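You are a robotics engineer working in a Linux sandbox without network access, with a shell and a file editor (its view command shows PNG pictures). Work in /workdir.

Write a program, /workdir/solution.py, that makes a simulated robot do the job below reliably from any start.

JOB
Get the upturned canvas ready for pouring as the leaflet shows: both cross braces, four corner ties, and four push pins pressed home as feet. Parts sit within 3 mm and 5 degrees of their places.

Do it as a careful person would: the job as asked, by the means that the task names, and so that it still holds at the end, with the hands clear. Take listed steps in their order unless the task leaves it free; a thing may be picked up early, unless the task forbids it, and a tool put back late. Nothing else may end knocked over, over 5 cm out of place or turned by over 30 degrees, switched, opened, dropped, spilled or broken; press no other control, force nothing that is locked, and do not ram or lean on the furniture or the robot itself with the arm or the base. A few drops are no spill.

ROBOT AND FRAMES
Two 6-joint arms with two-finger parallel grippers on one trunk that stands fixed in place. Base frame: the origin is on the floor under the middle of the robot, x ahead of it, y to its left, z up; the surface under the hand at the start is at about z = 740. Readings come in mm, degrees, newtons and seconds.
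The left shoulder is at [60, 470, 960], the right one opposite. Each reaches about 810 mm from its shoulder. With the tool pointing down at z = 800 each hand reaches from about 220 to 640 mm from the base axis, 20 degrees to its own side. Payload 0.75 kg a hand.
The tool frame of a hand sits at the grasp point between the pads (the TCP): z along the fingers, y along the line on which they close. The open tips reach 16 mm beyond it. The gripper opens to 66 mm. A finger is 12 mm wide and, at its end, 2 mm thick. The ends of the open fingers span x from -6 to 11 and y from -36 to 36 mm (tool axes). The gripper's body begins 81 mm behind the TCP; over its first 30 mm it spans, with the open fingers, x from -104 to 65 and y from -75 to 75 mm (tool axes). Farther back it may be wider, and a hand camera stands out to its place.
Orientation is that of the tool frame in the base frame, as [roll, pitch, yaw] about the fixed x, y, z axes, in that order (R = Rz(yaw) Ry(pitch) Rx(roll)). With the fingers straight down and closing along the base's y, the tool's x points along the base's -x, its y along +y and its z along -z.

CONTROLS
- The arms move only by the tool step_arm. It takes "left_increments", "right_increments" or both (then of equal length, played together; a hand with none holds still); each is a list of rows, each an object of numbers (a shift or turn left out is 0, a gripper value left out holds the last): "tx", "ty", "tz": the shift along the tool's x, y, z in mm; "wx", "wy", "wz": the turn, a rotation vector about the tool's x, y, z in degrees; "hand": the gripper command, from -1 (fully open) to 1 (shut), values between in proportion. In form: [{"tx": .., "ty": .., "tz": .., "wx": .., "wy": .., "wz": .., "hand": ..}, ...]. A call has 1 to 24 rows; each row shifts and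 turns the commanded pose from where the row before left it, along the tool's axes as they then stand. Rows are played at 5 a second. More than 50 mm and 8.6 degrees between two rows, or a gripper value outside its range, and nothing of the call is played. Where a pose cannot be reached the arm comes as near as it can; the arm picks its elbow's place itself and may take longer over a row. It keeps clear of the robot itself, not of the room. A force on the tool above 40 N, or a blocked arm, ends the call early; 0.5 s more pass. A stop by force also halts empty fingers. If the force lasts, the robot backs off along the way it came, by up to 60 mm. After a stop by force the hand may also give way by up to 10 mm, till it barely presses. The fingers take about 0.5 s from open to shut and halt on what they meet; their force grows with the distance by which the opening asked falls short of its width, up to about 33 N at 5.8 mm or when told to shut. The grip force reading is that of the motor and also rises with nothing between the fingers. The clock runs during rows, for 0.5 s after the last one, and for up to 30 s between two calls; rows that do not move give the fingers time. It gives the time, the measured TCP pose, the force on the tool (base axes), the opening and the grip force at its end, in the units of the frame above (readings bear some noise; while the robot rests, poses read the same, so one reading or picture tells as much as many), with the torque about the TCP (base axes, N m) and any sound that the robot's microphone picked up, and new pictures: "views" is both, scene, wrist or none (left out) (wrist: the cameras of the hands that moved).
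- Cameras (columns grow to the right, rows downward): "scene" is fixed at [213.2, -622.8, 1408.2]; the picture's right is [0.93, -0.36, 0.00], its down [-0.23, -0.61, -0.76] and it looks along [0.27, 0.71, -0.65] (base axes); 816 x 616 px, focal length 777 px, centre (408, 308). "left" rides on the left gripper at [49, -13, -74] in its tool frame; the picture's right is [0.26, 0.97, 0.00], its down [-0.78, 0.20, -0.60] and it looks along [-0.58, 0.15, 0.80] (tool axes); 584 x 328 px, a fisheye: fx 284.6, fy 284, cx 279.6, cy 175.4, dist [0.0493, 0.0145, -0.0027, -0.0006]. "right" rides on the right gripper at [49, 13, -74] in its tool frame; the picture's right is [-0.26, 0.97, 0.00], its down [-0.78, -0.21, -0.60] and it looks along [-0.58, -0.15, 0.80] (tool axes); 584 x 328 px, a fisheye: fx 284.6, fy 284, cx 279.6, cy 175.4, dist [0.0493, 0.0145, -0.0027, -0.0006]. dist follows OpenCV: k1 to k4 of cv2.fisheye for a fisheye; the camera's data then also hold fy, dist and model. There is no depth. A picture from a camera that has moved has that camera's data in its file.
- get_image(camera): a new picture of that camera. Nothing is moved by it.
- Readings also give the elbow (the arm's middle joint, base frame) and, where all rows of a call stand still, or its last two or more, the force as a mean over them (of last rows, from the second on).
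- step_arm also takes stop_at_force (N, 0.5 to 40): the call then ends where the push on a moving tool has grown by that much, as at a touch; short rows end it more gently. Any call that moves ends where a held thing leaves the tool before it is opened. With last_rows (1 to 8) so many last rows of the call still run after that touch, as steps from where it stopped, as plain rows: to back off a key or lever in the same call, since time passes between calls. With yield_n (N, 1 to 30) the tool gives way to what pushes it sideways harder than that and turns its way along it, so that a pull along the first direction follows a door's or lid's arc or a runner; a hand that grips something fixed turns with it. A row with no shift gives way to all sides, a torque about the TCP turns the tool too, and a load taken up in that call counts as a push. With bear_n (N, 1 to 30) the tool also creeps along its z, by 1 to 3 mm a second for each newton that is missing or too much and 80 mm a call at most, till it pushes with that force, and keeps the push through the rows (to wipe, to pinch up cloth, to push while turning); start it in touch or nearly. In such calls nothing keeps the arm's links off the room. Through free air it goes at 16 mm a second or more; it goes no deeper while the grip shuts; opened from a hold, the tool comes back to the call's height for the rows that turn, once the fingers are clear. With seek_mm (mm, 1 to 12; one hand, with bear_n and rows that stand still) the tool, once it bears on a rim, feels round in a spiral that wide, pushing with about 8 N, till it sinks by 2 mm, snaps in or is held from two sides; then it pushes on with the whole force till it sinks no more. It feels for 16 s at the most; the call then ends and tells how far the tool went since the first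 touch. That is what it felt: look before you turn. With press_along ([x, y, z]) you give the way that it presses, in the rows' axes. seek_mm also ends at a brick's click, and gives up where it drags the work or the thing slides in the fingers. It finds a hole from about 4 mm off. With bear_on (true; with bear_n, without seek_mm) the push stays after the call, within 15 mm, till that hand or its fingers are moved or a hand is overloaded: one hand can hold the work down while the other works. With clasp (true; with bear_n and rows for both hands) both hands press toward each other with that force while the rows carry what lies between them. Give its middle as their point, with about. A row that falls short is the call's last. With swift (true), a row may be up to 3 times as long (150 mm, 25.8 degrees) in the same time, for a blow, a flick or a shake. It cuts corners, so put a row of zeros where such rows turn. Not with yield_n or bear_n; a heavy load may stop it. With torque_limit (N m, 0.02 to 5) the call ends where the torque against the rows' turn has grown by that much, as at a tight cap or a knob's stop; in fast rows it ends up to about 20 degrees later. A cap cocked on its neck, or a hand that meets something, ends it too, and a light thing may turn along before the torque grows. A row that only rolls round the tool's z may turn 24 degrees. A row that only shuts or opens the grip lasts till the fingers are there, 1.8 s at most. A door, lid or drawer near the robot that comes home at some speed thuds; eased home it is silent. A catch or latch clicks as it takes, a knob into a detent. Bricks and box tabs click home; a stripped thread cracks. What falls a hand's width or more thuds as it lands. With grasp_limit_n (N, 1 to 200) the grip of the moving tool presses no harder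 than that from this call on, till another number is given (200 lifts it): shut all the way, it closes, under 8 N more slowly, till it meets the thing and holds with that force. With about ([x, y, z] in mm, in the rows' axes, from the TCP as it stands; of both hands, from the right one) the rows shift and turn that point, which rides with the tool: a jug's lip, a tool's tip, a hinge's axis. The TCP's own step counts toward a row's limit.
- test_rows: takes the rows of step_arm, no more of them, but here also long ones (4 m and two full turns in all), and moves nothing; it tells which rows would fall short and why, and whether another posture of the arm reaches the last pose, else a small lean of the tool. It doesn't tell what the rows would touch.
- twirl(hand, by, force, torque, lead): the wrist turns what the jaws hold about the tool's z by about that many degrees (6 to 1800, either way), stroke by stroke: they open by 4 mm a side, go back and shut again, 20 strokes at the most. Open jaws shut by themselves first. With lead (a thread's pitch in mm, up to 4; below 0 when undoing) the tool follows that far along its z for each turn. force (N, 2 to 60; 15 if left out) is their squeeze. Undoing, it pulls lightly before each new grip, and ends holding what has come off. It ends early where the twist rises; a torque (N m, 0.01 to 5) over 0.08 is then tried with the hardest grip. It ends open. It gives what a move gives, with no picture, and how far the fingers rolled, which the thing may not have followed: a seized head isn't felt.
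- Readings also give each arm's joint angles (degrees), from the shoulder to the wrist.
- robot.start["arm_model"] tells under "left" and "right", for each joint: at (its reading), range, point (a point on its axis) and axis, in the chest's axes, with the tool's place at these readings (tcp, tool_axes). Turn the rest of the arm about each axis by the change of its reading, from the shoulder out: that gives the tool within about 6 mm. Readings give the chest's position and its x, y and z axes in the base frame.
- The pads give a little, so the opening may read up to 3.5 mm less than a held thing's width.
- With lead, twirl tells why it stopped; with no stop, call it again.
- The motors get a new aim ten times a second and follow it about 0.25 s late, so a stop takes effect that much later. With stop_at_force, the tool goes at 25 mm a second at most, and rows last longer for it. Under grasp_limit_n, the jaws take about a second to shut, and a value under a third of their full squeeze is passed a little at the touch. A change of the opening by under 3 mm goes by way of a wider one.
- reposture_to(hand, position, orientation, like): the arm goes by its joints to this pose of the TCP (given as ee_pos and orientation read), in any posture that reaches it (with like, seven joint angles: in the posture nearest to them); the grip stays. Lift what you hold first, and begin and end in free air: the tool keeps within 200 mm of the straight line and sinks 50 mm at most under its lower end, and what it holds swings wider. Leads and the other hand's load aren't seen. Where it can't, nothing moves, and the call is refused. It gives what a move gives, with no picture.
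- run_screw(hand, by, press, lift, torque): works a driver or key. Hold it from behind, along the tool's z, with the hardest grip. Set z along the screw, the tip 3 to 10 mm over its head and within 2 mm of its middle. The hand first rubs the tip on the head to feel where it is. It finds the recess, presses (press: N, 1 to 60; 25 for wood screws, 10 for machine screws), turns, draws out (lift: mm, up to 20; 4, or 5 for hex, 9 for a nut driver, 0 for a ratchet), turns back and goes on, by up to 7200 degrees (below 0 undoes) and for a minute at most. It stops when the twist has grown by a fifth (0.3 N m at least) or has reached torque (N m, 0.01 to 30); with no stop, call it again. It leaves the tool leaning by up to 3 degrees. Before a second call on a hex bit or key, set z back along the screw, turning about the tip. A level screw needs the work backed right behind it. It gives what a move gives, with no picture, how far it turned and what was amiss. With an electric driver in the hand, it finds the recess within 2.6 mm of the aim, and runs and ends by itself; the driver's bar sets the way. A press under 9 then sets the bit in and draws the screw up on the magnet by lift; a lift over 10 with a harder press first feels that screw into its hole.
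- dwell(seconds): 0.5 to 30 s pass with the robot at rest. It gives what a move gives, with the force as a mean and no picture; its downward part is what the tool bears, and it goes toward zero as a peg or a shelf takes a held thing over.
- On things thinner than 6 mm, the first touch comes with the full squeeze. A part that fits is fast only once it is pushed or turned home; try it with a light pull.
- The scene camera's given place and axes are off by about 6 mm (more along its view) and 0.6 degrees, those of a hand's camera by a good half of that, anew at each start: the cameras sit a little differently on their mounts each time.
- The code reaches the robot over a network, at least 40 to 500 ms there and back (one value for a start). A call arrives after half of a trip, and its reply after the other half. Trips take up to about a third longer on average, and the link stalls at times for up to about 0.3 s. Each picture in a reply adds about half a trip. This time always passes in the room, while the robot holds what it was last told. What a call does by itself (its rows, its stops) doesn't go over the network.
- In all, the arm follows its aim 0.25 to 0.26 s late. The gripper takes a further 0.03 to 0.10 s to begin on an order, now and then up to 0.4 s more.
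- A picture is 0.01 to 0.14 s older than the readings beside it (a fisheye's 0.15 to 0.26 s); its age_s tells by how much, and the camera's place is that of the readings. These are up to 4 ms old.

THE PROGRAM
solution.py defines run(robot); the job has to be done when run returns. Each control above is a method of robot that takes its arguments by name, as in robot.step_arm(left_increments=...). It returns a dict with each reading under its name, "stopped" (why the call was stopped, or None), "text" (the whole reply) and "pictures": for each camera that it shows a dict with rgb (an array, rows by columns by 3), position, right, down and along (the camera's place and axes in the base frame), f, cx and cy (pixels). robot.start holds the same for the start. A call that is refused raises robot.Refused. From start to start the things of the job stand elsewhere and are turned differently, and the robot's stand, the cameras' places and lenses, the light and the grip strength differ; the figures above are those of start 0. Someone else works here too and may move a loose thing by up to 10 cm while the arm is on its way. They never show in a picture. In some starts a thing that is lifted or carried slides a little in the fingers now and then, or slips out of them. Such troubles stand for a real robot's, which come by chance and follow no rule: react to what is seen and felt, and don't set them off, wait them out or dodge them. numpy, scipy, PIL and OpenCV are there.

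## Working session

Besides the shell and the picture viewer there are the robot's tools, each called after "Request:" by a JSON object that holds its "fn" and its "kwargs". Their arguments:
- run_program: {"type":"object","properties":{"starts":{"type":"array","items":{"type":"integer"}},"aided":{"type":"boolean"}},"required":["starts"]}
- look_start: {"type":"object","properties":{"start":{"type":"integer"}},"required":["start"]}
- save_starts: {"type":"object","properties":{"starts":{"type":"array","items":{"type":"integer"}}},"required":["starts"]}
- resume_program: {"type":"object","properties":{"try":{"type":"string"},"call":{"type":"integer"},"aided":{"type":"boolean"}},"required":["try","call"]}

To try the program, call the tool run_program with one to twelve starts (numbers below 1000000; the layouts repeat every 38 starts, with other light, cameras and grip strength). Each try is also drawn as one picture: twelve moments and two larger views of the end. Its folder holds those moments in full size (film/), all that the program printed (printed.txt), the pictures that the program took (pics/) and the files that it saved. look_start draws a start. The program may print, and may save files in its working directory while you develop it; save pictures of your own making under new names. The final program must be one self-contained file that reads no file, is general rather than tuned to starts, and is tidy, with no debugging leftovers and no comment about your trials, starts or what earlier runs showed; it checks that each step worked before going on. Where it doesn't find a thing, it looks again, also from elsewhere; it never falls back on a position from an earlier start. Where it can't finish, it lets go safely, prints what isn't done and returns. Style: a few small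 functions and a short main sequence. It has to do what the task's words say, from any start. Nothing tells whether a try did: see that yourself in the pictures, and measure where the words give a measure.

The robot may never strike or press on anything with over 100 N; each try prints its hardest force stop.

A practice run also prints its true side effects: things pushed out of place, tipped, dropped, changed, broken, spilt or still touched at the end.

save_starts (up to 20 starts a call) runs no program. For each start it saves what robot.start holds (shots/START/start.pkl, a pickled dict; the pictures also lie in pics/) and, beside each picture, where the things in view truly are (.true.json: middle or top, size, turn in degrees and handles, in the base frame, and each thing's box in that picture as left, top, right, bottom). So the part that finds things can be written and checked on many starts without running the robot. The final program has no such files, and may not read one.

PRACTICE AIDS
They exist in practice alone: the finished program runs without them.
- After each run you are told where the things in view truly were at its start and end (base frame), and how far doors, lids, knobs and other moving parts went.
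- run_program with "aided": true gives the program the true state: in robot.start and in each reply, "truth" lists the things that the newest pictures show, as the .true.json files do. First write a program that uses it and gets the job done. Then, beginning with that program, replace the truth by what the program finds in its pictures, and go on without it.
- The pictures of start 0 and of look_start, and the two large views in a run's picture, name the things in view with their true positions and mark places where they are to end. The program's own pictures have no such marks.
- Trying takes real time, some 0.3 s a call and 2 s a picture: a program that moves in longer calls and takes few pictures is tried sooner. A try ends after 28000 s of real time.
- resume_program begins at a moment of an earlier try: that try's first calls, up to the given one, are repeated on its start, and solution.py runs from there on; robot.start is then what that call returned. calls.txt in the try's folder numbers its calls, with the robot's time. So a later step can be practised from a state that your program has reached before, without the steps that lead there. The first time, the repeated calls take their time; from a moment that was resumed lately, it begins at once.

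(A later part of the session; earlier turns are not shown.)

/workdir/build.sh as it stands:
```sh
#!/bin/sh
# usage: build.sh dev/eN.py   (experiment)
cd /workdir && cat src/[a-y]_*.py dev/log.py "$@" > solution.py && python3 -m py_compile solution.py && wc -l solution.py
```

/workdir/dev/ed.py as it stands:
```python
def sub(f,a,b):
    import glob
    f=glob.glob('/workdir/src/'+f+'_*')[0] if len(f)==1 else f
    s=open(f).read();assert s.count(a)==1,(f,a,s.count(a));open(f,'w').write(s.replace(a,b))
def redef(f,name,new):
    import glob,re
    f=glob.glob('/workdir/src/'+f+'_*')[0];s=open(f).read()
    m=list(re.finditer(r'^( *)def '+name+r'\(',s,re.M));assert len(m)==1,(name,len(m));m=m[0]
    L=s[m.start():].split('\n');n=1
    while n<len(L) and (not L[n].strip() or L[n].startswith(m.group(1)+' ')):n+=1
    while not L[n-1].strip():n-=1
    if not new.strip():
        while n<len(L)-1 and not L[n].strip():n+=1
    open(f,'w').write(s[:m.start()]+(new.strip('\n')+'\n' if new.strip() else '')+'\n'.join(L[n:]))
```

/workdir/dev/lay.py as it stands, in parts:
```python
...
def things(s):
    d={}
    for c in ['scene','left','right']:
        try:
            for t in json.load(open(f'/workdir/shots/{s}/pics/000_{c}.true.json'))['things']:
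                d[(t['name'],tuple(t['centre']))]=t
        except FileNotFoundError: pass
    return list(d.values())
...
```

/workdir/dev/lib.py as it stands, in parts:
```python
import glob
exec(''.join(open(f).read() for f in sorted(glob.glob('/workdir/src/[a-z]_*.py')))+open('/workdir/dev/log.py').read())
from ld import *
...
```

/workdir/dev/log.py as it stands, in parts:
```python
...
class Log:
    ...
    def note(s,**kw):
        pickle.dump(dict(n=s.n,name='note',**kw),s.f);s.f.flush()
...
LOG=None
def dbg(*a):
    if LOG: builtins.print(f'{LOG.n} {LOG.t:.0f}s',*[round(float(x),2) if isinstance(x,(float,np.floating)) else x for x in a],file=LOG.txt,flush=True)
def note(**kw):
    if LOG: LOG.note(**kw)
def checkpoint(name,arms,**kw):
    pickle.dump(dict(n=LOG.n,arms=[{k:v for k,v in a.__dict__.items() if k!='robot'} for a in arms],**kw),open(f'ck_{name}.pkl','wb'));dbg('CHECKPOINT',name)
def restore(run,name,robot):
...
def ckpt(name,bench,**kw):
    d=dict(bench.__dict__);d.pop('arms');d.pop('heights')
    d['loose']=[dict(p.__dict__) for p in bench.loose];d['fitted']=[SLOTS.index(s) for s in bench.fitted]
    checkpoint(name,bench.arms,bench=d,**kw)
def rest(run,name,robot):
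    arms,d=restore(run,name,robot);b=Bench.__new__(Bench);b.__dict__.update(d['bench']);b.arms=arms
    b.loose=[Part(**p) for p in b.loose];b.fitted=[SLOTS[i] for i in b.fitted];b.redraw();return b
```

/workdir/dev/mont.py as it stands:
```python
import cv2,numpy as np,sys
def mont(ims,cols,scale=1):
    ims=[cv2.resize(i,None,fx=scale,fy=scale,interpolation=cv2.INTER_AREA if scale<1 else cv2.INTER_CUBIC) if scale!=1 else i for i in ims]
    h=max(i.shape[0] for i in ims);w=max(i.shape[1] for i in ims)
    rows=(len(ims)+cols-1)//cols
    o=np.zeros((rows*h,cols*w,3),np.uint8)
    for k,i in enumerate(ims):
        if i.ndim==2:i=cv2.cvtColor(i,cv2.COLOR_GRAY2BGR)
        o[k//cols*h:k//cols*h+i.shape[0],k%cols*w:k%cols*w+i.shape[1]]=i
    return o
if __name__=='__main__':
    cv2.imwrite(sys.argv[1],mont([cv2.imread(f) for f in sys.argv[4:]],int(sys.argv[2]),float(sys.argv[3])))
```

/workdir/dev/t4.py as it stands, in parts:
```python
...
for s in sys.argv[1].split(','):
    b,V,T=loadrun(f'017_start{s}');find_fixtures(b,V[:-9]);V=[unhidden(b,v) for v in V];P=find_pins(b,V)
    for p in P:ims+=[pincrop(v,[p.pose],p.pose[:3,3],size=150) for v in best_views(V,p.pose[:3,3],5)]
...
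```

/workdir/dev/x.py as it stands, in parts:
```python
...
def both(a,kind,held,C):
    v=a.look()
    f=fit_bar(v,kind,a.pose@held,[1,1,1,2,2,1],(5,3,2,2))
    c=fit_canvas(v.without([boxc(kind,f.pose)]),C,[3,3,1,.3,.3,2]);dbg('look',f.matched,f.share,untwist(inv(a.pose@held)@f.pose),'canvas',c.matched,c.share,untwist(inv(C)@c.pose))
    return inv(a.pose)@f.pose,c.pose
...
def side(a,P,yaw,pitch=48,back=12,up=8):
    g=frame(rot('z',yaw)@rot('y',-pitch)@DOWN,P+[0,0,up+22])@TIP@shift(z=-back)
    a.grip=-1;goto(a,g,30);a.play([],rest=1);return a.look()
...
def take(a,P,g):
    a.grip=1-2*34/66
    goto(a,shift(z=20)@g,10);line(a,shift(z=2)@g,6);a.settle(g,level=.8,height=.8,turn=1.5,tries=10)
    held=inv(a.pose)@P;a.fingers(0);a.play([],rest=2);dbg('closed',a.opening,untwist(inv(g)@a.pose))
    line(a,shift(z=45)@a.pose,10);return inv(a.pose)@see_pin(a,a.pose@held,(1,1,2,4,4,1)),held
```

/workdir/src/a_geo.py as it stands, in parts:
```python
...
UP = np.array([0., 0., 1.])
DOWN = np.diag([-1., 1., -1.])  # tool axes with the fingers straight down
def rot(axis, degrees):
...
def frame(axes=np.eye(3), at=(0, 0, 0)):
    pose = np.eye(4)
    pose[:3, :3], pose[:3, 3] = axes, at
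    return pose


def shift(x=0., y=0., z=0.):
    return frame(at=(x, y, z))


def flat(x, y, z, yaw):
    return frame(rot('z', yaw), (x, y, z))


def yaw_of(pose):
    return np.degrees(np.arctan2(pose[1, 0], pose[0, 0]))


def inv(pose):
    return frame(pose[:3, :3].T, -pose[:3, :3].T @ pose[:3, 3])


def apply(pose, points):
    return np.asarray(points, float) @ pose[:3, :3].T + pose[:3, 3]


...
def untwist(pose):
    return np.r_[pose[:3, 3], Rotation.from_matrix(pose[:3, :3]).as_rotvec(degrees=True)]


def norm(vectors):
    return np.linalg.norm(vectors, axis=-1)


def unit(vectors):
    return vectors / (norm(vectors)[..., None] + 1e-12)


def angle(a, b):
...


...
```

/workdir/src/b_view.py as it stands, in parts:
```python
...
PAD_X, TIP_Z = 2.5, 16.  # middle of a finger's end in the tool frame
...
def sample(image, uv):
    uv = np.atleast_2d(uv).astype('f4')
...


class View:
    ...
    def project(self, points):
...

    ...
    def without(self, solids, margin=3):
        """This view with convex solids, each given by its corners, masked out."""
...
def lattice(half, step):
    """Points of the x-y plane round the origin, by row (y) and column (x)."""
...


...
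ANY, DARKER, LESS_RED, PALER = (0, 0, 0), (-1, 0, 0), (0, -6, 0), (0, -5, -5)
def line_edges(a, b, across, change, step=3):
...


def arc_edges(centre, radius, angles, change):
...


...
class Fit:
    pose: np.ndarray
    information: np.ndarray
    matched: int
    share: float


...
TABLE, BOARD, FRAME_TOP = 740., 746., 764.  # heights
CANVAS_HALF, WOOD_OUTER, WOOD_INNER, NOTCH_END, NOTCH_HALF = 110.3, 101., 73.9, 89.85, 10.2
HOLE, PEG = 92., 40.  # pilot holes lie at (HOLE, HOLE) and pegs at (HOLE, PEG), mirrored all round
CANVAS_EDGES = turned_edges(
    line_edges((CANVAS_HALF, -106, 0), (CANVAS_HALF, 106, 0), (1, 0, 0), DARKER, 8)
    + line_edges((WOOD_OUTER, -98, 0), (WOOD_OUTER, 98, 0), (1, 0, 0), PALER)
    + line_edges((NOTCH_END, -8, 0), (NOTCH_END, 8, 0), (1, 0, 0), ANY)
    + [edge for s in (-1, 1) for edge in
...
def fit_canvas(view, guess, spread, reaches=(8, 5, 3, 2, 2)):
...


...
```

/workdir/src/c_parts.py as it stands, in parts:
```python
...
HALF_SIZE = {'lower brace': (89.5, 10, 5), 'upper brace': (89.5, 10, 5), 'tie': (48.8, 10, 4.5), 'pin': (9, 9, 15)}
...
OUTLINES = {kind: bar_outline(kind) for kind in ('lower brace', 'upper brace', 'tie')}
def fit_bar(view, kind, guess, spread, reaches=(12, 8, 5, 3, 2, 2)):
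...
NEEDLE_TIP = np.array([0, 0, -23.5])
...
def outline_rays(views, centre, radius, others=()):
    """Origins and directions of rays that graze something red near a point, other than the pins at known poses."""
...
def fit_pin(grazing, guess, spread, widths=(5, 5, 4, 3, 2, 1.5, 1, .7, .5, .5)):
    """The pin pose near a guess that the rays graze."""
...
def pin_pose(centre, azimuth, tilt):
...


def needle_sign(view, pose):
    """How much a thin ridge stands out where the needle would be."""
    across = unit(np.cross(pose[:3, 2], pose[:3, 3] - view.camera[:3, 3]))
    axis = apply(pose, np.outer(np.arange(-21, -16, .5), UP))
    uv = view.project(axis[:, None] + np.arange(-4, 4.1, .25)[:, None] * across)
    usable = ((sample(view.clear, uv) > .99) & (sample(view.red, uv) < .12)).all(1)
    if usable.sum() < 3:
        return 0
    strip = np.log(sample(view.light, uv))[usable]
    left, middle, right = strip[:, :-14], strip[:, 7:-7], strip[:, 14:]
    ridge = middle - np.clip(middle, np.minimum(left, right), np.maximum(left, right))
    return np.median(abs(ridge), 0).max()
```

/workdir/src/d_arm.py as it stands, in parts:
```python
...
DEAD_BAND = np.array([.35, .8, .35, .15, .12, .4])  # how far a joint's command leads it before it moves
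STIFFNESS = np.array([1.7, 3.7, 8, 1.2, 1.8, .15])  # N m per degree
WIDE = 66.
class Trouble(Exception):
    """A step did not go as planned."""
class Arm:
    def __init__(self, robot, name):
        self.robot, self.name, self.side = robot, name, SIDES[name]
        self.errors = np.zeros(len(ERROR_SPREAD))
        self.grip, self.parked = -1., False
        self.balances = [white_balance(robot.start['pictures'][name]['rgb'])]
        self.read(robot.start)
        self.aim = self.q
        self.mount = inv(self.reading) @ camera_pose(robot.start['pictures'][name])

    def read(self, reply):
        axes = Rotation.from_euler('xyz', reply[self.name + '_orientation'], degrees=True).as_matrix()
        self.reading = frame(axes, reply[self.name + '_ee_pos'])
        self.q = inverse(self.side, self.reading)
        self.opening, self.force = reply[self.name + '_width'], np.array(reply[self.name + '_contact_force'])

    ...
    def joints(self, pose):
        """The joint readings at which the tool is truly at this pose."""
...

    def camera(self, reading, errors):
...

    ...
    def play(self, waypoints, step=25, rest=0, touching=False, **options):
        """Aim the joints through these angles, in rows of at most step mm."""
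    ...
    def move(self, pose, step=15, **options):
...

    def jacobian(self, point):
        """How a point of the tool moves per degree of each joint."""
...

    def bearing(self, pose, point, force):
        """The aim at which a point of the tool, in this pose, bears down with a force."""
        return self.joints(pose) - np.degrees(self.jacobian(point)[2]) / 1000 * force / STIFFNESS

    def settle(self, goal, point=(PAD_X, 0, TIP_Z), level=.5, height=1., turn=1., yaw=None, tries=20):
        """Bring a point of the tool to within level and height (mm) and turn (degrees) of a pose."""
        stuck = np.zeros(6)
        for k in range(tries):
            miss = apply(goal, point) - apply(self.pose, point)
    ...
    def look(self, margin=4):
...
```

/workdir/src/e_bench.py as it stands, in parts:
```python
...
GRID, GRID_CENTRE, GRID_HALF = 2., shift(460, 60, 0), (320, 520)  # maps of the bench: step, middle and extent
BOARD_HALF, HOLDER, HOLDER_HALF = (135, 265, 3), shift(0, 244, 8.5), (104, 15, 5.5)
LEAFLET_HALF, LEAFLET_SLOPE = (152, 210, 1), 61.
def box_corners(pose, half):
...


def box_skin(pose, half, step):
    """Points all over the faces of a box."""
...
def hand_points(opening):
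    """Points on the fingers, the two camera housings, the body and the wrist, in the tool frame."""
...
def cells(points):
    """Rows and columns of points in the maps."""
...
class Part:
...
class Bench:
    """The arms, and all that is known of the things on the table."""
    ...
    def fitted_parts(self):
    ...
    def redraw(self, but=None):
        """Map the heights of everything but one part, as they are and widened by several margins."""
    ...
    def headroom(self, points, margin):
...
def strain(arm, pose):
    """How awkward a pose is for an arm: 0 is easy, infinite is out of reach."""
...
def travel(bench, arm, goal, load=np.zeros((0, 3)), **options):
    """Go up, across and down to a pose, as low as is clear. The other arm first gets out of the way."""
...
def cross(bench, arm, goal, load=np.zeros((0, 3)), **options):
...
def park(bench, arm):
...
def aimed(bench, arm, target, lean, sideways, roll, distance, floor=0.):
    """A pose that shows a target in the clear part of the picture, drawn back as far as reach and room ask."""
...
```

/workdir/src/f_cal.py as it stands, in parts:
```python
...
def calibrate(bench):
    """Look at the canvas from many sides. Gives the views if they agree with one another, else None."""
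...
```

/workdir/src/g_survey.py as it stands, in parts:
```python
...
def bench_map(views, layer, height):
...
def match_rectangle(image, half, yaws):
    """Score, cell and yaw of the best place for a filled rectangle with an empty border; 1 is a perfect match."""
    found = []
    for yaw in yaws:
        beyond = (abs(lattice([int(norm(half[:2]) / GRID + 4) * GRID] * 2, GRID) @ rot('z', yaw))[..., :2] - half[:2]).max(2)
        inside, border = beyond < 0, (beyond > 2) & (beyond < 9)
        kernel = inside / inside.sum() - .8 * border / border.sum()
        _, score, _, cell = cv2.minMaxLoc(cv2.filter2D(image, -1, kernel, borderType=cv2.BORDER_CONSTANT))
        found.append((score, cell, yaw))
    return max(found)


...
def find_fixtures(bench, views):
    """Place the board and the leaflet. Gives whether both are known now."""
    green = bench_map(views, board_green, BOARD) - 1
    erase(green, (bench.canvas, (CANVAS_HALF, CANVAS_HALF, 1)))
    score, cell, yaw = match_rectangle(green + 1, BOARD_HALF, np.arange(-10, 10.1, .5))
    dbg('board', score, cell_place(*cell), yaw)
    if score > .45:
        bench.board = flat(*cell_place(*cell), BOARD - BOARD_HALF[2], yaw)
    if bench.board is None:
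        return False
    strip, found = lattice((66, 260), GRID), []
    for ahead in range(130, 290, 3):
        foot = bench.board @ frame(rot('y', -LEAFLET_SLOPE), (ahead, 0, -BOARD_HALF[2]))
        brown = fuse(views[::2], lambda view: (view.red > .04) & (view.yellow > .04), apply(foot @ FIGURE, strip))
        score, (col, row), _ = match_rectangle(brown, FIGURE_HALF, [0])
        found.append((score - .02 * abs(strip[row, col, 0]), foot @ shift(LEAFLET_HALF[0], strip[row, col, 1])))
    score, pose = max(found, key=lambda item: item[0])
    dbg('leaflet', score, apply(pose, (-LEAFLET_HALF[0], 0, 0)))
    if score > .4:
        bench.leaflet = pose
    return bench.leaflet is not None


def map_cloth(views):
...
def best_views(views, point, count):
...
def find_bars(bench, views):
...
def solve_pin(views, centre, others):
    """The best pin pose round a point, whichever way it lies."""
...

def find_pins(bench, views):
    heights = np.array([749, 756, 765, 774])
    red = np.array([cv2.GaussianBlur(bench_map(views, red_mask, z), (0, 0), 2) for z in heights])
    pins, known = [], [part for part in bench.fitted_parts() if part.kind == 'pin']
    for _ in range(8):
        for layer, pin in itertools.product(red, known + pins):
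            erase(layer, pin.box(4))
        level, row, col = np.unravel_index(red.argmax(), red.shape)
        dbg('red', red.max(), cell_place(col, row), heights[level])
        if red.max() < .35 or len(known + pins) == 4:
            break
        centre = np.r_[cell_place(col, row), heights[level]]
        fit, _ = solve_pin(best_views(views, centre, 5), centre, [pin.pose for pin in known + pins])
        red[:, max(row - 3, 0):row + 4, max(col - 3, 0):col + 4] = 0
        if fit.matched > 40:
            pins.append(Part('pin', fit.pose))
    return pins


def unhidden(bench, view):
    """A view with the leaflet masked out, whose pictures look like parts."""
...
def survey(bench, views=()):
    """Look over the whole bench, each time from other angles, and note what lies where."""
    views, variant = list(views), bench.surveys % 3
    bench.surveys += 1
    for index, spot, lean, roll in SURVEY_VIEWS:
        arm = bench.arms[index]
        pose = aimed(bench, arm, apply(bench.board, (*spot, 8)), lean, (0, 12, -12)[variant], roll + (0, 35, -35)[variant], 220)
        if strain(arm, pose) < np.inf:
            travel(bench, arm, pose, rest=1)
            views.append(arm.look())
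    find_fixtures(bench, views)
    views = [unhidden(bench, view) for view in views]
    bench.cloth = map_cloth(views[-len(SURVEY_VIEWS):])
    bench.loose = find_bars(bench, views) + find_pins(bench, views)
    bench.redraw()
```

View /workdir/tmp/a.jpg

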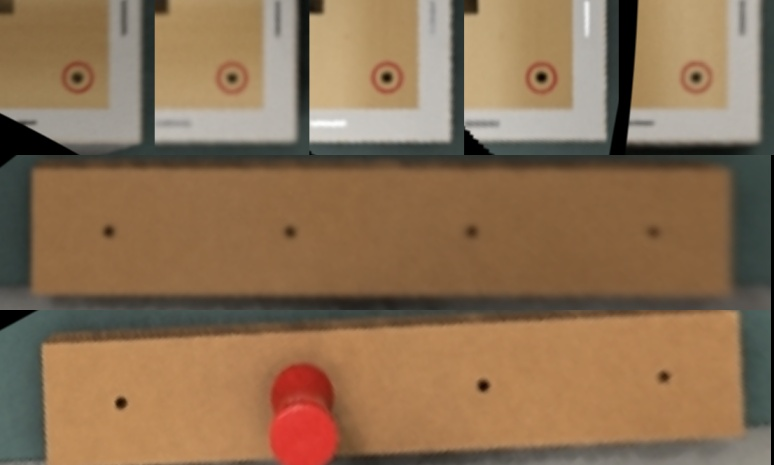

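```bash
cd /workdir && python3 - <<'EOF'
import sys;sys.path.append('/workdir/dev')
from ed import *
sub('e','(104, 15, 5.5)','(100, 18, 5.5)')
sub('g',"inside, border = beyond < 0,","inside, border = (beyond < 0) & (beyond > -14),")
sub('g',"BOARD) - 1\n","BOARD) - .5\n")
sub('g',"green + 1,","green + .5,")
sub('b','''    + line_edges((NOTCH_END, -8, 0)''','''    + arc_edges((HOLE, HOLE, 0), 4.6, range(0, 360, 30), LESS_RED)
    + line_edges((NOTCH_END, -8, 0)''')
sub('b',"(1, 0, 0), DARKER, 8)","(1, 0, 0), DARKER, 5)")
sub('g','''        fit, _ = solve_pin(best_views(views, centre, 5), centre''','''        fit, _ = solve_pin([past_canvas(bench, view, centre) for view in best_views(views, centre, 4)], centre''')
sub('g','''def find_pins(bench, views):
    heights = np.array([749, 756, 765, 774])
    red = np.array([cv2.GaussianBlur(bench_map(views, red_mask, z), (0, 0), 2) for z in heights])
''','''def find_pins(bench, views):
    heights, masked = (749, 756, 765, 774), [past_leaflet(bench, view) for view in views]
    red = np.array([cv2.GaussianBlur(bench_map(masked, red_mask, z), (0, 0), 2) for z in heights])
''')
redef('g','unhidden','''
def past_leaflet(bench, view):
    """A view without the leaflet, whose pictures look like parts."""
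    tiles = lattice((105, 175), 70).reshape(-1, 3)
    return view.without([box_corners(bench.leaflet @ shift(*tile), (40, 35, 1)) for tile in tiles], 0)


def past_canvas(bench, view, point):
    """A view without the canvas, if that may hide something at this point beside it."""
    if abs(apply(inv(bench.canvas), point)[:2]).max() < CANVAS_HALF + 3 or point[2] > FRAME_TOP - 5:
        return view
    tiles = lattice((88, 88), 44).reshape(-1, 3)
    return view.without([box_corners(bench.canvas @ shift(*tile), (22, 22, 0)) for tile in tiles], 1)
''')
sub('g','''    views = [unhidden(bench, view) for view in views]
    bench.cloth = map_cloth(views[-len(SURVEY_VIEWS):])
    bench.loose = find_bars(bench, views) + find_pins(bench, views)
''','''    masked = [past_leaflet(bench, view) for view in views]
    bench.cloth = map_cloth(masked[-len(SURVEY_VIEWS):])
    bench.loose = find_bars(bench, masked) + find_pins(bench, views)
''')
sub('e','''    pose: np.ndarray

    def box''','''    pose: np.ndarray
    studied: bool = False
    failures: int = 0

    def box''')
redef('c','needle_sign','''
def needle_sign(view, pose):
    """How much a thin ridge stands out where the needle would be."""
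    across = unit(np.cross(pose[:3, 2], pose[:3, 3] - view.camera[:3, 3]))
    axis = apply(pose, np.outer(np.arange(-21, -15, .5), UP))
    uv = view.project(axis[:, None] + np.arange(-4, 4.1, .25)[:, None] * across)
    usable = (sample(view.clear, uv) > .99).all(1)
    if angle(pose[:3, 2], view.camera[:3, 3] - axis[-1]) < 90:
        usable &= (sample(view.red, uv) < .2).all(1)
    if usable.sum() < 4:
        return 0
    strip = np.log(sample(view.light, uv))[usable]
    left, middle, right = strip[:, :-14], strip[:, 7:-7], strip[:, 14:]
    ridge = middle - np.clip(middle, np.minimum(left, right), np.maximum(left, right))
    return np.median(abs(ridge), 0).max()
''')
sub('c','''def needle_sign(''','''def unrolled(pose):
    """The same pin, with its y axis level."""
    return pin_pose(pose[:3, 3], np.degrees(np.arctan2(pose[1, 2], pose[0, 2])), angle(pose[:3, 2], UP))


def needle_sign(''')
sub('d',"        self.opening, self.force =","        self.snapped |= 'snap' in reply['text']\n        self.opening, self.force =")
sub('d',"self.grip, self.parked = -1., False","self.grip, self.parked, self.snapped = -1., False, False")
EOF
cat > src/h_plan.py <<'EOF'
# ---------------------------------------------------------------- choosing arm and grip

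TIP = shift(-PAD_X, 0, -TIP_Z)  # the tool, from the middle of the fingers' ends
PIN_RADIUS = 8.5


@dataclass(eq=False)
class Grip:
    """The tool in the frame of a part."""
    tool: np.ndarray
    cost: float
    can_fit: bool = True


@dataclass
class Hold:
    """The tool and the part, as a grip puts them at some place, and how far the fingers may open there."""
    cost: float
    tool: np.ndarray
    part: np.ndarray
    opening: float


@dataclass
class Move:
    cost: float
    arm: Arm
    part: Part
    take: Hold
    put: Hold
    final: bool


def bar_grips(kind):
    """Grips across a bar: where along it, and how the hand leans. The first places show the camera both ends."""
    places = {4: 0, 20: 1, -14: 1.5} if kind == 'tie' else {46: 0, 27: 1, -27: 3, -46: 4}
    return [Grip(frame(rot('y', lean) @ DOWN, (-along, 0, 2 - HALF_SIZE[kind][2] + 4.5 * abs(rot('y', lean)[0, 2]))) @ TIP,
                 cost + ((lean - 8) / 25) ** 2)
            for along, cost in places.items() for lean in range(-32, 49, 8)]


def pin_grip(lean):
    """A grip with the hand leaning from the pin's axis by this much; above 0 the camera is on the head's side."""
    size = abs(lean)
    past_axis = min(size / 9, 6.3 - 4.5 * abs(rot('y', lean)[0, 0]))
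    along = np.interp(size, (0, 30, 40, 50, 90, 130, 140), (-12, -10, -9, -6.5, 0, 6.5, 9))
    cost = np.interp(size, (0, 40, 50, 65, 90, 105, 140), (0, 0, 1.5, 1.5, 0, .5, 3)) + 3 * (-55 < lean < 0)
    return Grip(frame(rot('y', lean) @ DOWN, (-np.sign(lean) * past_axis, 0, along)) @ TIP, cost, size < 55)


GRIPS = {kind: bar_grips(kind) for kind in OUTLINES}
GRIPS['pin'] = [pin_grip(way * lean) for lean in (4, 20, 35, 40, 45, 50, 65, 78, 90, 105, 120, 135) for way in (1, -1)]


def crowding(bench, kind, tool):
    """What the things round a pose cost, how far the hand must stay above it, and how far it may open."""
    choices = []
    for slack, cost in ((15, 0), (8, 1), (4, 3)):
        opening = 2 * HALF_SIZE[kind][1] + slack
        hand = hand_points(opening)
        fingers, body = apply(tool, hand[hand[:, 2] > -30]), apply(tool, hand[hand[:, 2] <= -30])
        lift = max(0, 1.3 - bench.headroom(fingers, 0), 3 - bench.headroom(body, 2))
        tight = [bench.headroom(fingers, 2) / 3, bench.headroom(fingers, 6) / 3, bench.headroom(body, 6) / 8 - 1,
                 bench.headroom(body, 14) / 12 - 1]
        cost += lift * 1.5 - np.clip(tight, -1, 0) @ [4, 1, 3, 1]
        choices.append((cost if lift < 5 else np.inf, lift, opening))
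        if cost < 1:
            break
    return min(choices)


def holds(bench, kind, pose, options, rolls=range(0, 360, 15)):
    """For each arm and grip among the options, the best way to hold a part in this pose, where there is one."""
    best = {}
    for turned in [pose @ frame(rot('z', roll)) for roll in (rolls if kind == 'pin' else (0, 180))]:
        for arm, grip in options:
            tool = turned @ grip.tool
            if tool[2, 2] > -.55 or abs(tool[2, 1]) > .55:
                continue
            cost = strain(arm, tool) + grip.cost / 2 + 12 * tool[2, 1] ** 2
            if cost < (best[arm, grip].cost if (arm, grip) in best else np.inf):
                extra, lift, opening = crowding(bench, kind, tool)
                if cost + extra < (best[arm, grip].cost if (arm, grip) in best else np.inf):
                    best[arm, grip] = Hold(cost + extra, shift(z=lift) @ tool, turned, opening)
    return best


def resting_places(bench, kind):
    """Free places where a part may be laid down for another grip, each with a cost."""
    spots = apply(bench.board, lattice((105, 245), 35).reshape(-1, 3))
    if kind == 'pin':
        yield from ((1, bench.canvas @ pin_pose((-86, 0, PIN_RADIUS), azimuth, 90)) for azimuth in range(150, 211, 10))
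        places = [(0, pin_pose((x, y, BOARD + PIN_RADIUS), azimuth, 90)) for x, y, _ in spots for azimuth in range(90, 271, 20)]
    else:
        half = HALF_SIZE[kind][2]
        places = [(0, flat(x, y, BOARD + half, yaw)) for x, y, _ in spots for yaw in range(0, 180, 20)]
        places += [(2, bench.board @ flat(-BOARD_HALF[0] - 23, y, half - BOARD_HALF[2], 90)) for y in range(-150, 151, 25)]
    for cost, pose in places:
        skin = box_skin(pose, np.add(HALF_SIZE[kind], 5), 8)
        ground = pose[2, 3] - min(HALF_SIZE[kind])
        if bench.heights[0][cells(skin)].min() > ground - 2 and bench.heights[6][cells(skin)].max() < ground + 2:
            yield cost, pose


def moves_between(part, takes, puts, extra, final):
    return [Move(takes[arm, grip].cost + put.cost + extra + 4 * part.failures, arm, part, takes[arm, grip], put, final)
            for (arm, grip), put in puts.items() if (arm, grip) in takes]


def cheapest(options, count):
    return [key for arm in {arm for arm, _ in options}
            for key in sorted((key for key in options if key[0] is arm), key=lambda key: options[key].cost)[:count]]


def plan(bench, slot):
    """The next move toward filling a slot: straight into it, or else to a place that allows a better grip."""
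    kind, options = slot.kind, list(itertools.product(bench.arms, GRIPS[slot.kind]))
    takes, moves = {}, []
    for part in [part for part in bench.loose if part.kind == kind]:
        bench.redraw(but=part)
        takes[part] = holds(bench, kind, unrolled(part.pose) if kind == 'pin' else part.pose, options)
        fits = holds(bench, kind, bench.canvas @ slot.pose, [(arm, grip) for arm, grip in options if grip.can_fit])
        moves += moves_between(part, takes[part], fits, 0, True)
    if any(takes.values()) and min([move.cost for move in moves], default=np.inf) > 7:
        bench.redraw()
        useful = {key for ways in takes.values() for key in cheapest(ways, 8)}
        for cost, pose in resting_places(bench, kind):
            onward = holds(bench, kind, pose, cheapest(fits, 8), (0, 180))
            if onward:
                cost += 6 + min(hold.cost + fits[key].cost for key, hold in onward.items())
                puts = holds(bench, kind, pose, useful, (-20, 0, 20, 160, 180, 200))
                moves += [move for part in takes for move in moves_between(part, takes[part], puts, cost, False)]
    if not moves:
        raise Trouble(f'no {kind} can be reached')
    return min(moves, key=lambda move: move.cost)


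EOF
cat > src/j_main.py <<'EOF'
# ---------------------------------------------------------------- the job

CORNERS = [frame(rot('z', turn)) for turn in (0, 270, 90, 180)]  # the far ones first
SLOTS = ([Part('lower brace', flat(0, 0, -5, 90)), Part('upper brace', flat(0, 0, -5, 0))]
         + [Part('tie', corner @ flat((HOLE + PEG) / 2, (HOLE + PEG) / 2, 4.5, -45)) for corner in CORNERS]
         + [Part('pin', corner @ shift(HOLE, HOLE, 14.5)) for corner in CORNERS])


EOF
cd dev; cat > t6.py <<'EOF'
from sv import *
import lib,time
b=rest('017_start22','cal',None)
for a in b.arms:a.errors*=0
for s in map(int,sys.argv[1:]):
    T=tlay.things(s);g=lambda n:[t for t in T if n in t['name']];rs=np.random.RandomState(s)
    B=g('board')[0];C=g('canvas')[0];L=g('leaflet')
    b.board=flat(*B['centre'][:2],743,0);b.canvas=flat(*C['centre'][:2],764,(C['yaw']+45)%90-45)
    L=L[0]['centre'] if L else np.add(B['centre'],[258,0,0]);b.leaflet=frame(rot('y',-61),[L[0]-99,L[1],740])@shift(152)
    b.fitted=[];b.loose=[Part('lower brace' if t['tilt']<90 else 'upper brace',flat(*t['centre'],t['yaw'])) for t in g('brace')]+[Part('tie',flat(*t['centre'],t['yaw'])@shift(z=.5)) for t in g('tie')]
    b.loose+=[Part('pin',pin_pose(t['centre'],t['yaw']+rs.choice([-90,90]),t['tilt'])) for t in g('pin')]
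    for p in b.loose:
        if p.kind=='pin' and abs(p.pose[2,2])>.5:p.pose=p.pose@shift(z=4.5)
    o=f'{s}: ';t0=time.time()
    for slot in SLOTS:
        for k in range(3):
            try:m=plan(b,slot)
            except Trouble:o+=f'FAIL{[p.pose[:3,3].round().tolist() for p in b.loose if p.kind==slot.kind]} ';break
            o+=f"{m.arm.name[0]}{angle(m.take.tool[:3,2],-UP):.0f}/{angle(m.put.tool[:3,2],-UP):.0f}:{m.cost:.0f}"+(' ' if m.final else f"@{m.put.part[2,3]-700:.0f}>")
            if m.final:b.loose.remove(m.part);break
            m.part.pose=m.put.part
        b.fitted.append(slot)
    print(o,f'{time.time()-t0:.0f}s',flush=True)
EOF
(python3 t6.py 0 1 2 3 > ../tmp/o1 & python3 t6.py 16 23 33 34 > ../tmp/o2; wait; cat ../tmp/o1 ../tmp/o2)
```

```text
0: l0/0:0 l8/8:0 r0/0:16@44>l24/24:6 r8/8:0 r16/16:0 r16/16:5 l51/40:0 l26/25:11@72>r50/40:2 l15/30:11@54>l50/40:0 l29/30:11@54>l50/40:0  30s
1: l32/32:3 l32/32:10 r0/0:15@44>l24/24:5 r24/24:1 r16/16:1 r8/8:0 l46/45:2 r29/15:9@54>r55/35:0 l46/45:1 l1/0:8@54>r50/40:2  24s
2: l8/8:0 l16/16:1 r0/0:13@44>l16/16:3 r8/8:0 r8/8:0 r8/8:0 l51/40:1 l1/0:6@54>r50/40:0 l46/45:6 l16/30:8@54>r50/40:0  25s
3: l8/8:0 l16/16:1 r0/0:13@44>l16/16:3 r8/8:0 r8/8:0 r8/8:0 l1/0:6@54>l55/35:0 r21/4:3 l13/12:7@54>l55/35:0 l14/15:7@54>r50/40:0  30s
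16: l8/8:0 l8/8:0 r0/0:12@44>l0/0:2 r24/24:2 r32/32:1 r8/8:0 l20/20:0 l51/40:1 l37/40:1 FAIL[[582.0, 172.0, 749.0]]  10s
23: l32/32:8 l40/40:15 l32/32:4 r24/24:0 r24/24:2 r8/8:0 l40/40:2 l1/0:8@54>r55/35:1 l14/15:6@54>l55/35:0 FAIL[[629.0, 146.0, 749.0]]  21s
33: l8/8:2 l8/8:0 r0/0:13@44>l16/16:3 r16/16:1 r24/24:0 r8/8:0 l20/20:0 l13/12:12@54>r40/50:4 l28/20:9 l19/50:11  31s
34: l8/8:0 l8/8:0 l24/24:3 r32/32:3 l32/32:3 r24/24:4 l46/45:2 l51/40:5 l11/45:6 l1/0:6@54>l50/40:0  12s
```

```bash
cd /workdir && python3 - <<'EOF'
import sys;sys.path.append('/workdir/dev')
from ed import *
sub('h',"{46: 0, 27: 1,","{46: 0, 57: 1, 27: 1,")
sub('d','''    def bearing(self, pose, point, force):
        """The aim at which a point of the tool, in this pose, bears down with a force."""
        return self.joints(pose) - np.degrees(self.jacobian(point)[2]) / 1000 * force / STIFFNESS
''','''    def bearing(self, pose, point, force):
        """The aim at which a point of the tool, in this pose, bears down with a force."""
        torque = -np.degrees(self.jacobian(point)[2]) / 1000 * force
        return self.joints(pose) + torque / STIFFNESS + .85 * DEAD_BAND * np.tanh(6 * self.descent(pose))

    def descent(self, pose):
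        return unit(self.joints(shift(z=-1) @ pose) - self.joints(pose))
''')
EOF
cat > src/i_act.py <<'EOF'
# ---------------------------------------------------------------- looking closely

def upright_spread(pose, level, height, yaw, tilt):
    """A spread given in the base's axes, along and about the axes of a pose."""
    up = abs(pose[2, :3]) ** 2
    return np.r_[level + (height - level) * up, tilt + (yaw - tilt) * up]


def other_pins(bench, part):
    return [pin.pose for pin in bench.loose + bench.fitted_parts() if pin.kind == 'pin' and pin is not part]


def fit_part(bench, view, part, spread):
    if part.kind != 'pin':
        return fit_bar(view, part.kind, part.pose, spread)
    return fit_pin(outline_rays([view], part.pose[:3, 3], 24, other_pins(bench, part)), part.pose, spread)


def convincing(fit):
    return fit.matched > 35 and fit.share > .5


def viewpoints(bench, point, count, distance, lean):
    """An arm and its poses that show a point from well apart, looking down at about this lean."""
    choices = []
    for arm in bench.arms:
        poses = [aimed(bench, arm, point, *attitude, distance)
                 for attitude in itertools.product((0, 20, 40), (-20, 20), range(-150, 151, 50))]
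        sights = np.array([(pose @ arm.mount)[:3, 3] - point for pose in poses])
        costs = np.array([strain(arm, pose) + abs(angle(sight, UP) - lean) / 12 + (norm(sight) - distance) / 20
                          + angle(-sight, (pose @ arm.mount)[:3, :3] @ CLEAR_SIGHT) / 6 for pose, sight in zip(poses, sights)])
        chosen, total = [], 2. * arm.parked
        for _ in range(count):
            best = np.argmin(costs)
            chosen, total = chosen + [poses[best]], total + costs[best]
            costs = costs + 6 * np.exp(-norm(unit(sights) - unit(sights[best])) / .5)
        choices.append((total, arm, chosen))
    total, arm, poses = min(choices, key=lambda choice: choice[0])
    dbg('viewpoints', arm.name, total)
    if total == np.inf:
        raise Trouble('a part lies out of reach')
    return arm, poses


def study_pin(bench, part):
    """Look at a pin from several sides, till it is clear how it lies and where its needle is."""
    centre, views = part.pose[:3, 3], []
    arm, poses = viewpoints(bench, centre, 5, 125, 25)
    for pose in poses:
        arm.grip = -1.
        travel(bench, arm, pose, rest=1)
        views.append(past_canvas(bench, arm.look(), centre))
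        if len(views) > 1:
            fit, certainty = solve_pin(views, centre, other_pins(bench, part))
            note(study=fit.pose, views=len(views), certainty=certainty)  # DBG
            if fit.matched < 30:
                raise Trouble('a pin is no longer where it was seen')
            if certainty > .15 and fit.share > .55:
                break
    part.pose, part.studied = unrolled(fit.pose), True


def sight(bench, arm, part):
    """Refine the pose of a loose part from where the hand is. Gives how far it was off."""
    view = past_canvas(bench, arm.look(), part.pose[:3, 3])
    spread = upright_spread(part.pose, 4, .6, 12, 2) if part.kind == 'pin' else upright_spread(part.pose, 4, 1.5, 5, 4)
    fit = fit_part(bench, view, part, spread)
    dbg('sight', part.kind, fit.matched, fit.share, untwist(inv(part.pose) @ fit.pose))
    note(fit=fit.pose, kind=part.kind)  # DBG
    if not convincing(fit):
        raise Trouble(f'the {part.kind} is no longer where it was seen')
    moved = norm(box_corners(*part.box()) - box_corners(fit.pose, HALF_SIZE[part.kind])).max()
    part.pose = fit.pose
    return moved


def sight_held(bench, arm, part, held):
    """The pose of the held part in the tool, seen anew."""
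    view = arm.look()
    part.pose = arm.pose @ held
    free = held[1, :3] ** 2
    fit = fit_part(bench, view, part, np.r_[1.5 - .8 * free, 1 + 2 * free])
    dbg('held', arm.opening, fit.matched, fit.share, untwist(inv(part.pose) @ fit.pose))
    note(fit=fit.pose, kind=part.kind)  # DBG
    if arm.opening < 7 or not convincing(fit):
        raise Trouble(f'the {part.kind} has slipped')
    part.pose = fit.pose
    return inv(arm.pose) @ fit.pose, view


def sight_canvas(bench, view, parts=()):
    hidden = [box_corners(part.pose @ shift(x), np.array(HALF_SIZE[part.kind]) / [4, 1, 1])
              for part in [*bench.fitted_parts(), *parts] for x in np.linspace(-.75, .75, 4) * HALF_SIZE[part.kind][0]]
    level = flat(*bench.canvas[:2, 3], FRAME_TOP, yaw_of(bench.canvas))
    fit = fit_canvas(view.without(hidden, 1), level, (3, 3, 1, .15, .15, 2))
    dbg('canvas', fit.matched, fit.share, untwist(inv(bench.canvas) @ fit.pose))
    note(fit=fit.pose, kind='canvas')  # DBG
    if not convincing(fit):
        raise Trouble('the canvas is no longer where it was seen')
    bench.canvas = fit.pose


# ---------------------------------------------------------------- handling parts

ENTRY = {'lower brace': 10., 'upper brace': 10., 'tie': 8., 'pin': 9.}  # how far above its place a part first touches


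def pick(bench, move):
    """Take a part and lift it. Gives its pose in the tool, or None if it lies so that the move must be planned anew."""
    arm, part = move.arm, move.part
    part.pose, grip = move.take.part, inv(move.take.part) @ move.take.tool
    arm.grip = -.5
    travel(bench, arm, shift(z=35) @ move.take.tool, rest=1)
    if sight(bench, arm, part) > 6:
        return None
    arm.grip = 1 - 2 * move.take.opening / WIDE
    above = shift(z=max(box_corners(*part.box())[:, 2].max() - (part.pose @ grip @ inv(TIP))[2, 3] + 2, 12))
    arm.move(above @ part.pose @ grip, 8)
    arm.settle(above @ part.pose @ grip, level=1.2, height=2.5, turn=2, tries=8)
    if sight(bench, arm, part) > 4:
        return None
    arm.move(shift(z=.7) @ part.pose @ grip, 4)
    arm.settle(part.pose @ grip, level=1, height=.8, turn=2, tries=6)
    held = inv(arm.pose) @ part.pose
    dbg('at', untwist(grip @ held), arm.force)
    arm.fingers(0)
    if not 8 < arm.opening < 22:
        raise Trouble(f'the fingers missed the {part.kind}')
    arm.move(shift(z=35) @ arm.pose, 8, rest=1)
    return sight_held(bench, arm, part, squared(held, part.kind))[0]


def squared(held, kind):
    """A part's pose in the tool once the pads have centred it and turned it parallel to them."""
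    y = np.array([0, np.sign(held[1, 1]), 0])
    z = unit(held[:3, 2] * [1, 0, 1])
    return frame(np.c_[np.cross(y, z), y, z], held[:3, 3] * [1, 0, 1])


def carry(bench, move, held, goal):
    travel(bench, move.arm, goal @ inv(held), box_skin(held, np.add(HALF_SIZE[move.part.kind], 4), 10), rest=1)


def let_go(arm, opening):
    arm.play([arm.q], touching=True)
    arm.fingers(opening)
    arm.move(shift(z=30) @ arm.pose, 6, rest=1)


def lay_down(bench, move, held):
    arm, goal = move.arm, move.put.part
    carry(bench, move, held, shift(z=20) @ goal)
    held, _ = sight_held(bench, arm, move.part, held)
    arm.move(shift(z=2) @ goal @ inv(held), 5)
    arm.settle(goal @ inv(held), level=2.5, height=.7, turn=2, tries=6)
    move.part.pose = frame(goal[:3, :3], [*(arm.pose @ held)[:2, 3], goal[2, 3]])
    let_go(arm, min(move.put.opening, 28))


def line_up(bench, move, held, slot):
    """Bring the held part to just above its slot, as the camera sees both. Gives its pose in the tool and its goal."""
    arm, part = move.arm, move.part
    place = inv(bench.canvas) @ move.put.part
    carry(bench, move, held, bench.canvas @ shift(z=ENTRY[part.kind] + 16) @ place)
    for k in range(6):
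        held, view = sight_held(bench, arm, part, held)
        sight_canvas(bench, view, [part])
        above = bench.canvas @ shift(z=ENTRY[part.kind] + 2.5) @ place
        point = NEEDLE_TIP if part.kind == 'pin' else np.zeros(3)
        off = apply(inv(above) @ arm.pose @ held, point) - point
        dbg('lined', off, untwist(inv(above) @ arm.pose @ held)[3:])
        if k and norm(off[:2]) < .6 + .15 * k and abs(off[2]) < 1.8:
            return held, bench.canvas @ place
        if not k:
            arm.move(shift(z=1.5) @ above @ inv(held), 4)
        arm.settle(above @ inv(held), apply(held, point), level=.6, height=1.2, turn=1, yaw=2 if part.kind == 'pin' else .45)
    raise Trouble(f'the {part.kind} could not be lined up')


def seat_bar(arm, held, goal, entry):
    """Lower a bar, shaking it a little where it sticks, and press it down."""
    point = held[:3, 3]

    def height():
        return (inv(goal) @ arm.pose @ held)[2, 3]

    arm.play([arm.bearing(shift(z=z) @ goal @ inv(held), point, 0) for z in (entry + 2, entry - 4)], 2, touching=True)
    dbg('down', untwist(inv(goal) @ arm.pose @ held), arm.force)
    for size in (.7, 1., 1.3, 1.6):
        if height() < entry - 2.5:
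            break
        aim = arm.bearing(shift(z=entry - 4) @ goal @ inv(held), point, 1)
        arm.play([aim + size * np.array([.55, 0, 0, 0, .55, 1]) * np.sin(k * np.array([1.05, 0, 0, 0, .52, .785]))
                  for k in range(1, 25)], 45, touching=True)
        dbg('wiggle', untwist(inv(goal) @ arm.pose @ held), arm.force)
    for force in (0, 6, 12):
        arm.play([arm.bearing(goal @ inv(held), point, force)], 2, touching=True)
        dbg('press', force, untwist(inv(goal) @ arm.pose @ held), arm.force)


def press_pin(arm, held, goal):
    """Press a pin in, ever harder, till it snaps home."""
    point, arm.snapped = apply(held, NEEDLE_TIP), False
    arm.play([arm.bearing(shift(z=ENTRY['pin'] + 2) @ goal @ inv(held), point, 0)], 2, touching=True)
    for height, force in ((8, 0), (7.5, 4), (6, 9), (4, 14), (2, 19), (0, 23), (0, 27), (0, 31)):
        arm.play([arm.bearing(shift(z=height) @ goal @ inv(held), point, force)], 2, touching=True)
        dbg('press', force, apply(inv(goal) @ arm.pose, point) - NEEDLE_TIP, untwist(inv(goal) @ arm.pose @ held)[3:], arm.force)
        if arm.snapped:
            break


def misfit(bench, arm, part, goal):
    """Look at a part that should sit at its goal. Gives how far it is off, sideways and upward."""
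    place, part.pose = inv(bench.canvas) @ goal, goal
    arm.fingers(50)
    view = arm.look()
    sight_canvas(bench, view, [part])
    part.pose = bench.canvas @ place
    fit = fit_part(bench, view, part, (3, 3, 3, 4, 4, 3))
    note(fit=fit.pose, kind=part.kind)  # DBG
    dbg('CHECK', part.kind, fit.matched, fit.share, untwist(inv(part.pose) @ fit.pose), near_truth(bench, part))
    off = box_corners(inv(part.pose) @ fit.pose, HALF_SIZE[part.kind]) - box_corners(np.eye(4), HALF_SIZE[part.kind])
    part.pose = fit.pose
    return norm(off[:, :2]).max(), off[:, 2].max()


def install(bench, move, held, slot):
    held, goal = line_up(bench, move, held, slot)
    ckpt(f'lined{len(bench.fitted)}', bench, held=held, goal=goal, arm=move.arm.name)  # DBG
    if slot.kind == 'pin':
        press_pin(move.arm, held, goal)
    else:
        seat_bar(move.arm, held, goal, ENTRY[slot.kind])
    let_go(move.arm, move.put.opening)
    misfit(bench, move.arm, move.part, goal)
    bench.loose.remove(move.part)
    bench.fitted.append(slot)


EOF
cat >> src/j_main.py <<'EOF'
def advance(bench, slot):
    """Make one move toward filling a slot."""
    move = plan(bench, slot)
    bench.redraw()
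    dbg('PLAN', slot.kind, move.arm.name, move.final, move.cost, move.part.pose[:3, 3], move.put.part[:3, 3], angle(move.take.tool[:3, 2], -UP), angle(move.put.tool[:3, 2], -UP))
    if slot.kind == 'pin' and not move.part.studied:
        return study_pin(bench, move.part)
    held = pick(bench, move)
    if held is not None:
        bench.redraw(but=move.part)
        install(bench, move, held, slot) if move.final else lay_down(bench, move, held)


def recover(bench):
    bench.redraw()
    for arm in bench.arms:
        if not arm.parked:
            let_go(arm, 30)
            arm.grip = -1.
    survey(bench)


def work(bench):
    troubles = 0
    while len(bench.fitted) < len(SLOTS) and troubles < 3:
        ckpt(f'{len(bench.fitted)}_{LOG.n}', bench)  # DBG
        try:
            advance(bench, SLOTS[len(bench.fitted)])
        except Trouble as trouble:
            dbg('TROUBLE', trouble)
            troubles += 1
            recover(bench)


def run(robot):
    robot = Log(robot)  # DBG
    bench = Bench(robot)
    views = calibrate(bench)
    find_fixtures(bench, views)
    bench.redraw()
    survey(bench, views)
    work(bench)
    for arm in bench.arms:
        park(bench, arm)
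EOF
cat >> dev/log.py <<'EOF'
def true_frame(canvas,T):
    c=[t for t in T if 'canvas' in t['name']]
    if not c:return None
    c=c[0];y=yaw_of(canvas);return flat(*c['centre'][:2],764,(c['yaw']-y+45)%90-45+y)
def near_truth(bench,part):
    C=true_frame(bench.canvas,LOG.truth);T=[t for t in LOG.truth if part.kind.split()[-1] in t['name']]
    if C is None or not T:return ''
    p=apply(C@inv(bench.canvas)@part.pose,(0,0,-3.5*(part.kind=='pin')));t=min(T,key=lambda t:norm(p-t['centre']))
    return f"TRUE {(t['centre']-p).round(1)} t{t['tilt']}"
EOF
sed -i "s/;dbg('CHECKPOINT',name)//" dev/log.py; ./build.sh
```

```text
1452 solution.py
```

Request:
{"fn": "run_program", "kwargs": {"starts": [2,34], "aided": true}}

```text
start 2: the program ran to its end; ended at 564 s after 280 calls; force stops 0; side effects: none; picture: runs/018_start2/film.png
truly, at the start (base frame, mm): upturned canvas middle [385.0, -48.0, 759.0], turned -90.0 degrees; cross brace middle [385.0, 98.0, 751.0], turned -180.0 degrees; cross brace middle [385.0, 146.0, 751.0], turned -180.0 degrees; corner tie middle [272.0, -226.0, 750.0], turned 50.0 degrees; corner tie middle [359.0, -246.0, 750.0], turned -92.0 degrees; corner tie middle [411.0, -246.0, 750.0], turned -89.0 degrees; corner tie middle [463.0, -246.0, 750.0], turned -94.0 degrees; red push pin middle [237.0, 168.0, 749.0], turned 57.0 degrees; red push pin middle [236.0, 105.0, 749.0], turned 93.0 degrees; red push pin middle [531.0, 178.0, 753.0], turned -84.0 degrees; red push pin middle [483.0, 323.0, 749.0], turned -20.0 degrees; prep board middle [385.0, -48.0, 748.0], turned -90.0 degrees; yellow t-shirt middle [362.0, 330.0, 763.0], its own corners (two of the hem, then the upper outer ends) [[271.0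, 339.0, 742.0], [320.0, 261.0, 755.0], [387.0, 229.0, 751.0], [360.0, 437.0, 741.0]], the middle of its top edge [453.0, 266.0, 754.0], 24% lying open; leaflet middle [643.0, -48.0, 873.0], turned -90.0 degrees
truly, at the end (base frame, mm): upturned canvas middle [385.0, -44.0, 759.0], turned -91.0 degrees; cross brace middle [385.0, -45.0, 760.0], turned 89.0 degrees; cross brace middle [388.0, -45.0, 766.0], turned -1.0 degrees; corner tie middle [272.0, -226.0, 750.0], turned 50.0 degrees; corner tie middle [359.0, -246.0, 750.0], turned -92.0 degrees; corner tie middle [229.0, -110.0, 744.0], turned -89.0 degrees; corner tie middle [463.0, -246.0, 750.0], turned -94.0 degrees; red push pin middle [237.0, 168.0, 749.0], turned 57.0 degrees; red push pin middle [236.0, 105.0, 749.0], turned 93.0 degrees; red push pin middle [531.0, 178.0, 752.0], turned -84.0 degrees; red push pin middle [483.0, 323.0, 749.0], turned -20.0 degrees; yellow t-shirt middle [362.0, 330.0, 763.0], its own corners (two of the hem, then the upper outer ends) [[271.0, 339.0, 742.0], [320.0, 261.0, 755.0], [387.0, 229.0, 751.0], [360.0, 437.0, 741.0]], the middle of its top edge [453.0, 266.0, 754.0], 24% lying open; purple t-shirt middle [349.0, -447.0, 761.0], its own corners (two of the hem, then the upper outer ends) [[306.0, -455.0, 745.0], [292.0, -428.0, 742.0], [335.0, -492.0, 741.0], [292.0, -374.0, 741.0]], the middle of its top edge [388.0, -458.0, 746.0], 27% lying open; teal paint jar middle [300.0, -650.0, 772.0], turned -100.0 degrees; folded teal t-shirt middle [600.0, -429.0, 770.0], turned -89.0 degrees; pink paint jar middle [375.0, -715.0, 772.0], turned -87.0 degrees

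start 34: the program ran to its end; ended at 709 s after 337 calls; force stops 0; side effects: none; picture: runs/018_start34/film.png
truly, at the start (base frame, mm): upturned canvas middle [435.0, 102.0, 759.0], turned -90.0 degrees; cross brace middle [435.0, 248.0, 751.0], turned 180.0 degrees; cross brace middle [435.0, 296.0, 751.0], turned 180.0 degrees; corner tie middle [357.0, -96.0, 750.0], turned -87.0 degrees; corner tie middle [409.0, -96.0, 750.0], turned -92.0 degrees; corner tie middle [461.0, -96.0, 750.0], turned -89.0 degrees; corner tie middle [513.0, -96.0, 750.0], turned -94.0 degrees; red push pin middle [612.0, 467.0, 749.0], turned -81.0 degrees; red push pin middle [277.0, 243.0, 749.0], turned 131.0 degrees; red push pin middle [281.0, 329.0, 749.0], turned -12.0 degrees; red push pin middle [562.0, 132.0, 759.0], turned -65.0 degrees; purple t-shirt middle [399.0, -297.0, 761.0], its own corners (two of the hem, then the upper outer ends) [[356.0, -305.0, 745.0], [342.0, -278.0, 742.0], [385.0, -342.0, 741.0], [342.0, -224.0, 741.0]], the middle of its top edge [438.0, -308.0, 746.0], 27% lying open; yellow t-shirt middle [412.0, 480.0, 763.0], its own corners (two of the hem, then the upper outer ends) [[321.0, 489.0, 742.0], [370.0, 411.0, 755.0], [437.0, 379.0, 751.0], [410.0, 587.0, 741.0]], the middle of its top edge [503.0, 416.0, 754.0], 24% lying open; prep board middle [435.0, 102.0, 748.0], turned -90.0 degrees; folded teal t-shirt middle [650.0, -279.0, 770.0], turned -89.0 degrees; leaflet middle [698.0, 82.0, 873.0], turned -91.0 degrees
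truly, at the end (base frame, mm): upturned canvas middle [436.0, 103.0, 759.0], turned -90.0 degrees; cross brace middle [436.0, 102.0, 760.0], turned -90.0 degrees; cross brace middle [436.0, 102.0, 760.0], turned 0.0 degrees; corner tie middle [501.0, 168.0, 769.0], turned -45.0 degrees; corner tie middle [375.0, 164.0, 774.0], turned -135.0 degrees; corner tie middle [505.0, 38.0, 777.0], turned -134.0 degrees; corner tie middle [370.0, 36.0, 769.0], turned -44.0 degrees; red push pin middle [612.0, 467.0, 749.0], turned -81.0 degrees; red push pin middle [277.0, 243.0, 749.0], turned 131.0 degrees; red push pin middle [281.0, 329.0, 749.0], turned -12.0 degrees; red push pin middle [558.0, 132.0, 760.0], turned -68.0 degrees; teal paint jar middle [350.0, -500.0, 772.0], turned -100.0 degrees; purple t-shirt middle [399.0, -297.0, 761.0], its own corners (two of the hem, then the upper outer ends) [[356.0, -305.0, 745.0], [342.0, -278.0, 742.0], [385.0, -342.0, 741.0], [342.0, -224.0, 741.0]], the middle of its top edge [438.0, -308.0, 746.0], 27% lying open; yellow t-shirt middle [412.0, 480.0, 763.0], its own corners (two of the hem, then the upper outer ends) [[321.0, 489.0, 742.0], [370.0, 411.0, 755.0], [437.0, 379.0, 751.0], [410.0, 587.0, 741.0]], the middle of its top edge [503.0, 416.0, 754.0], 24% lying open; gold paint jar middle [335.0, -585.0, 772.0], turned -83.0 degrees; pink paint jar middle [425.0, -565.0, 772.0], turned -87.0 degrees
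solution.py:442: RuntimeWarning: divide by zero encountered in log
  strip = np.log(sample(view.light, uv))[usable]
```

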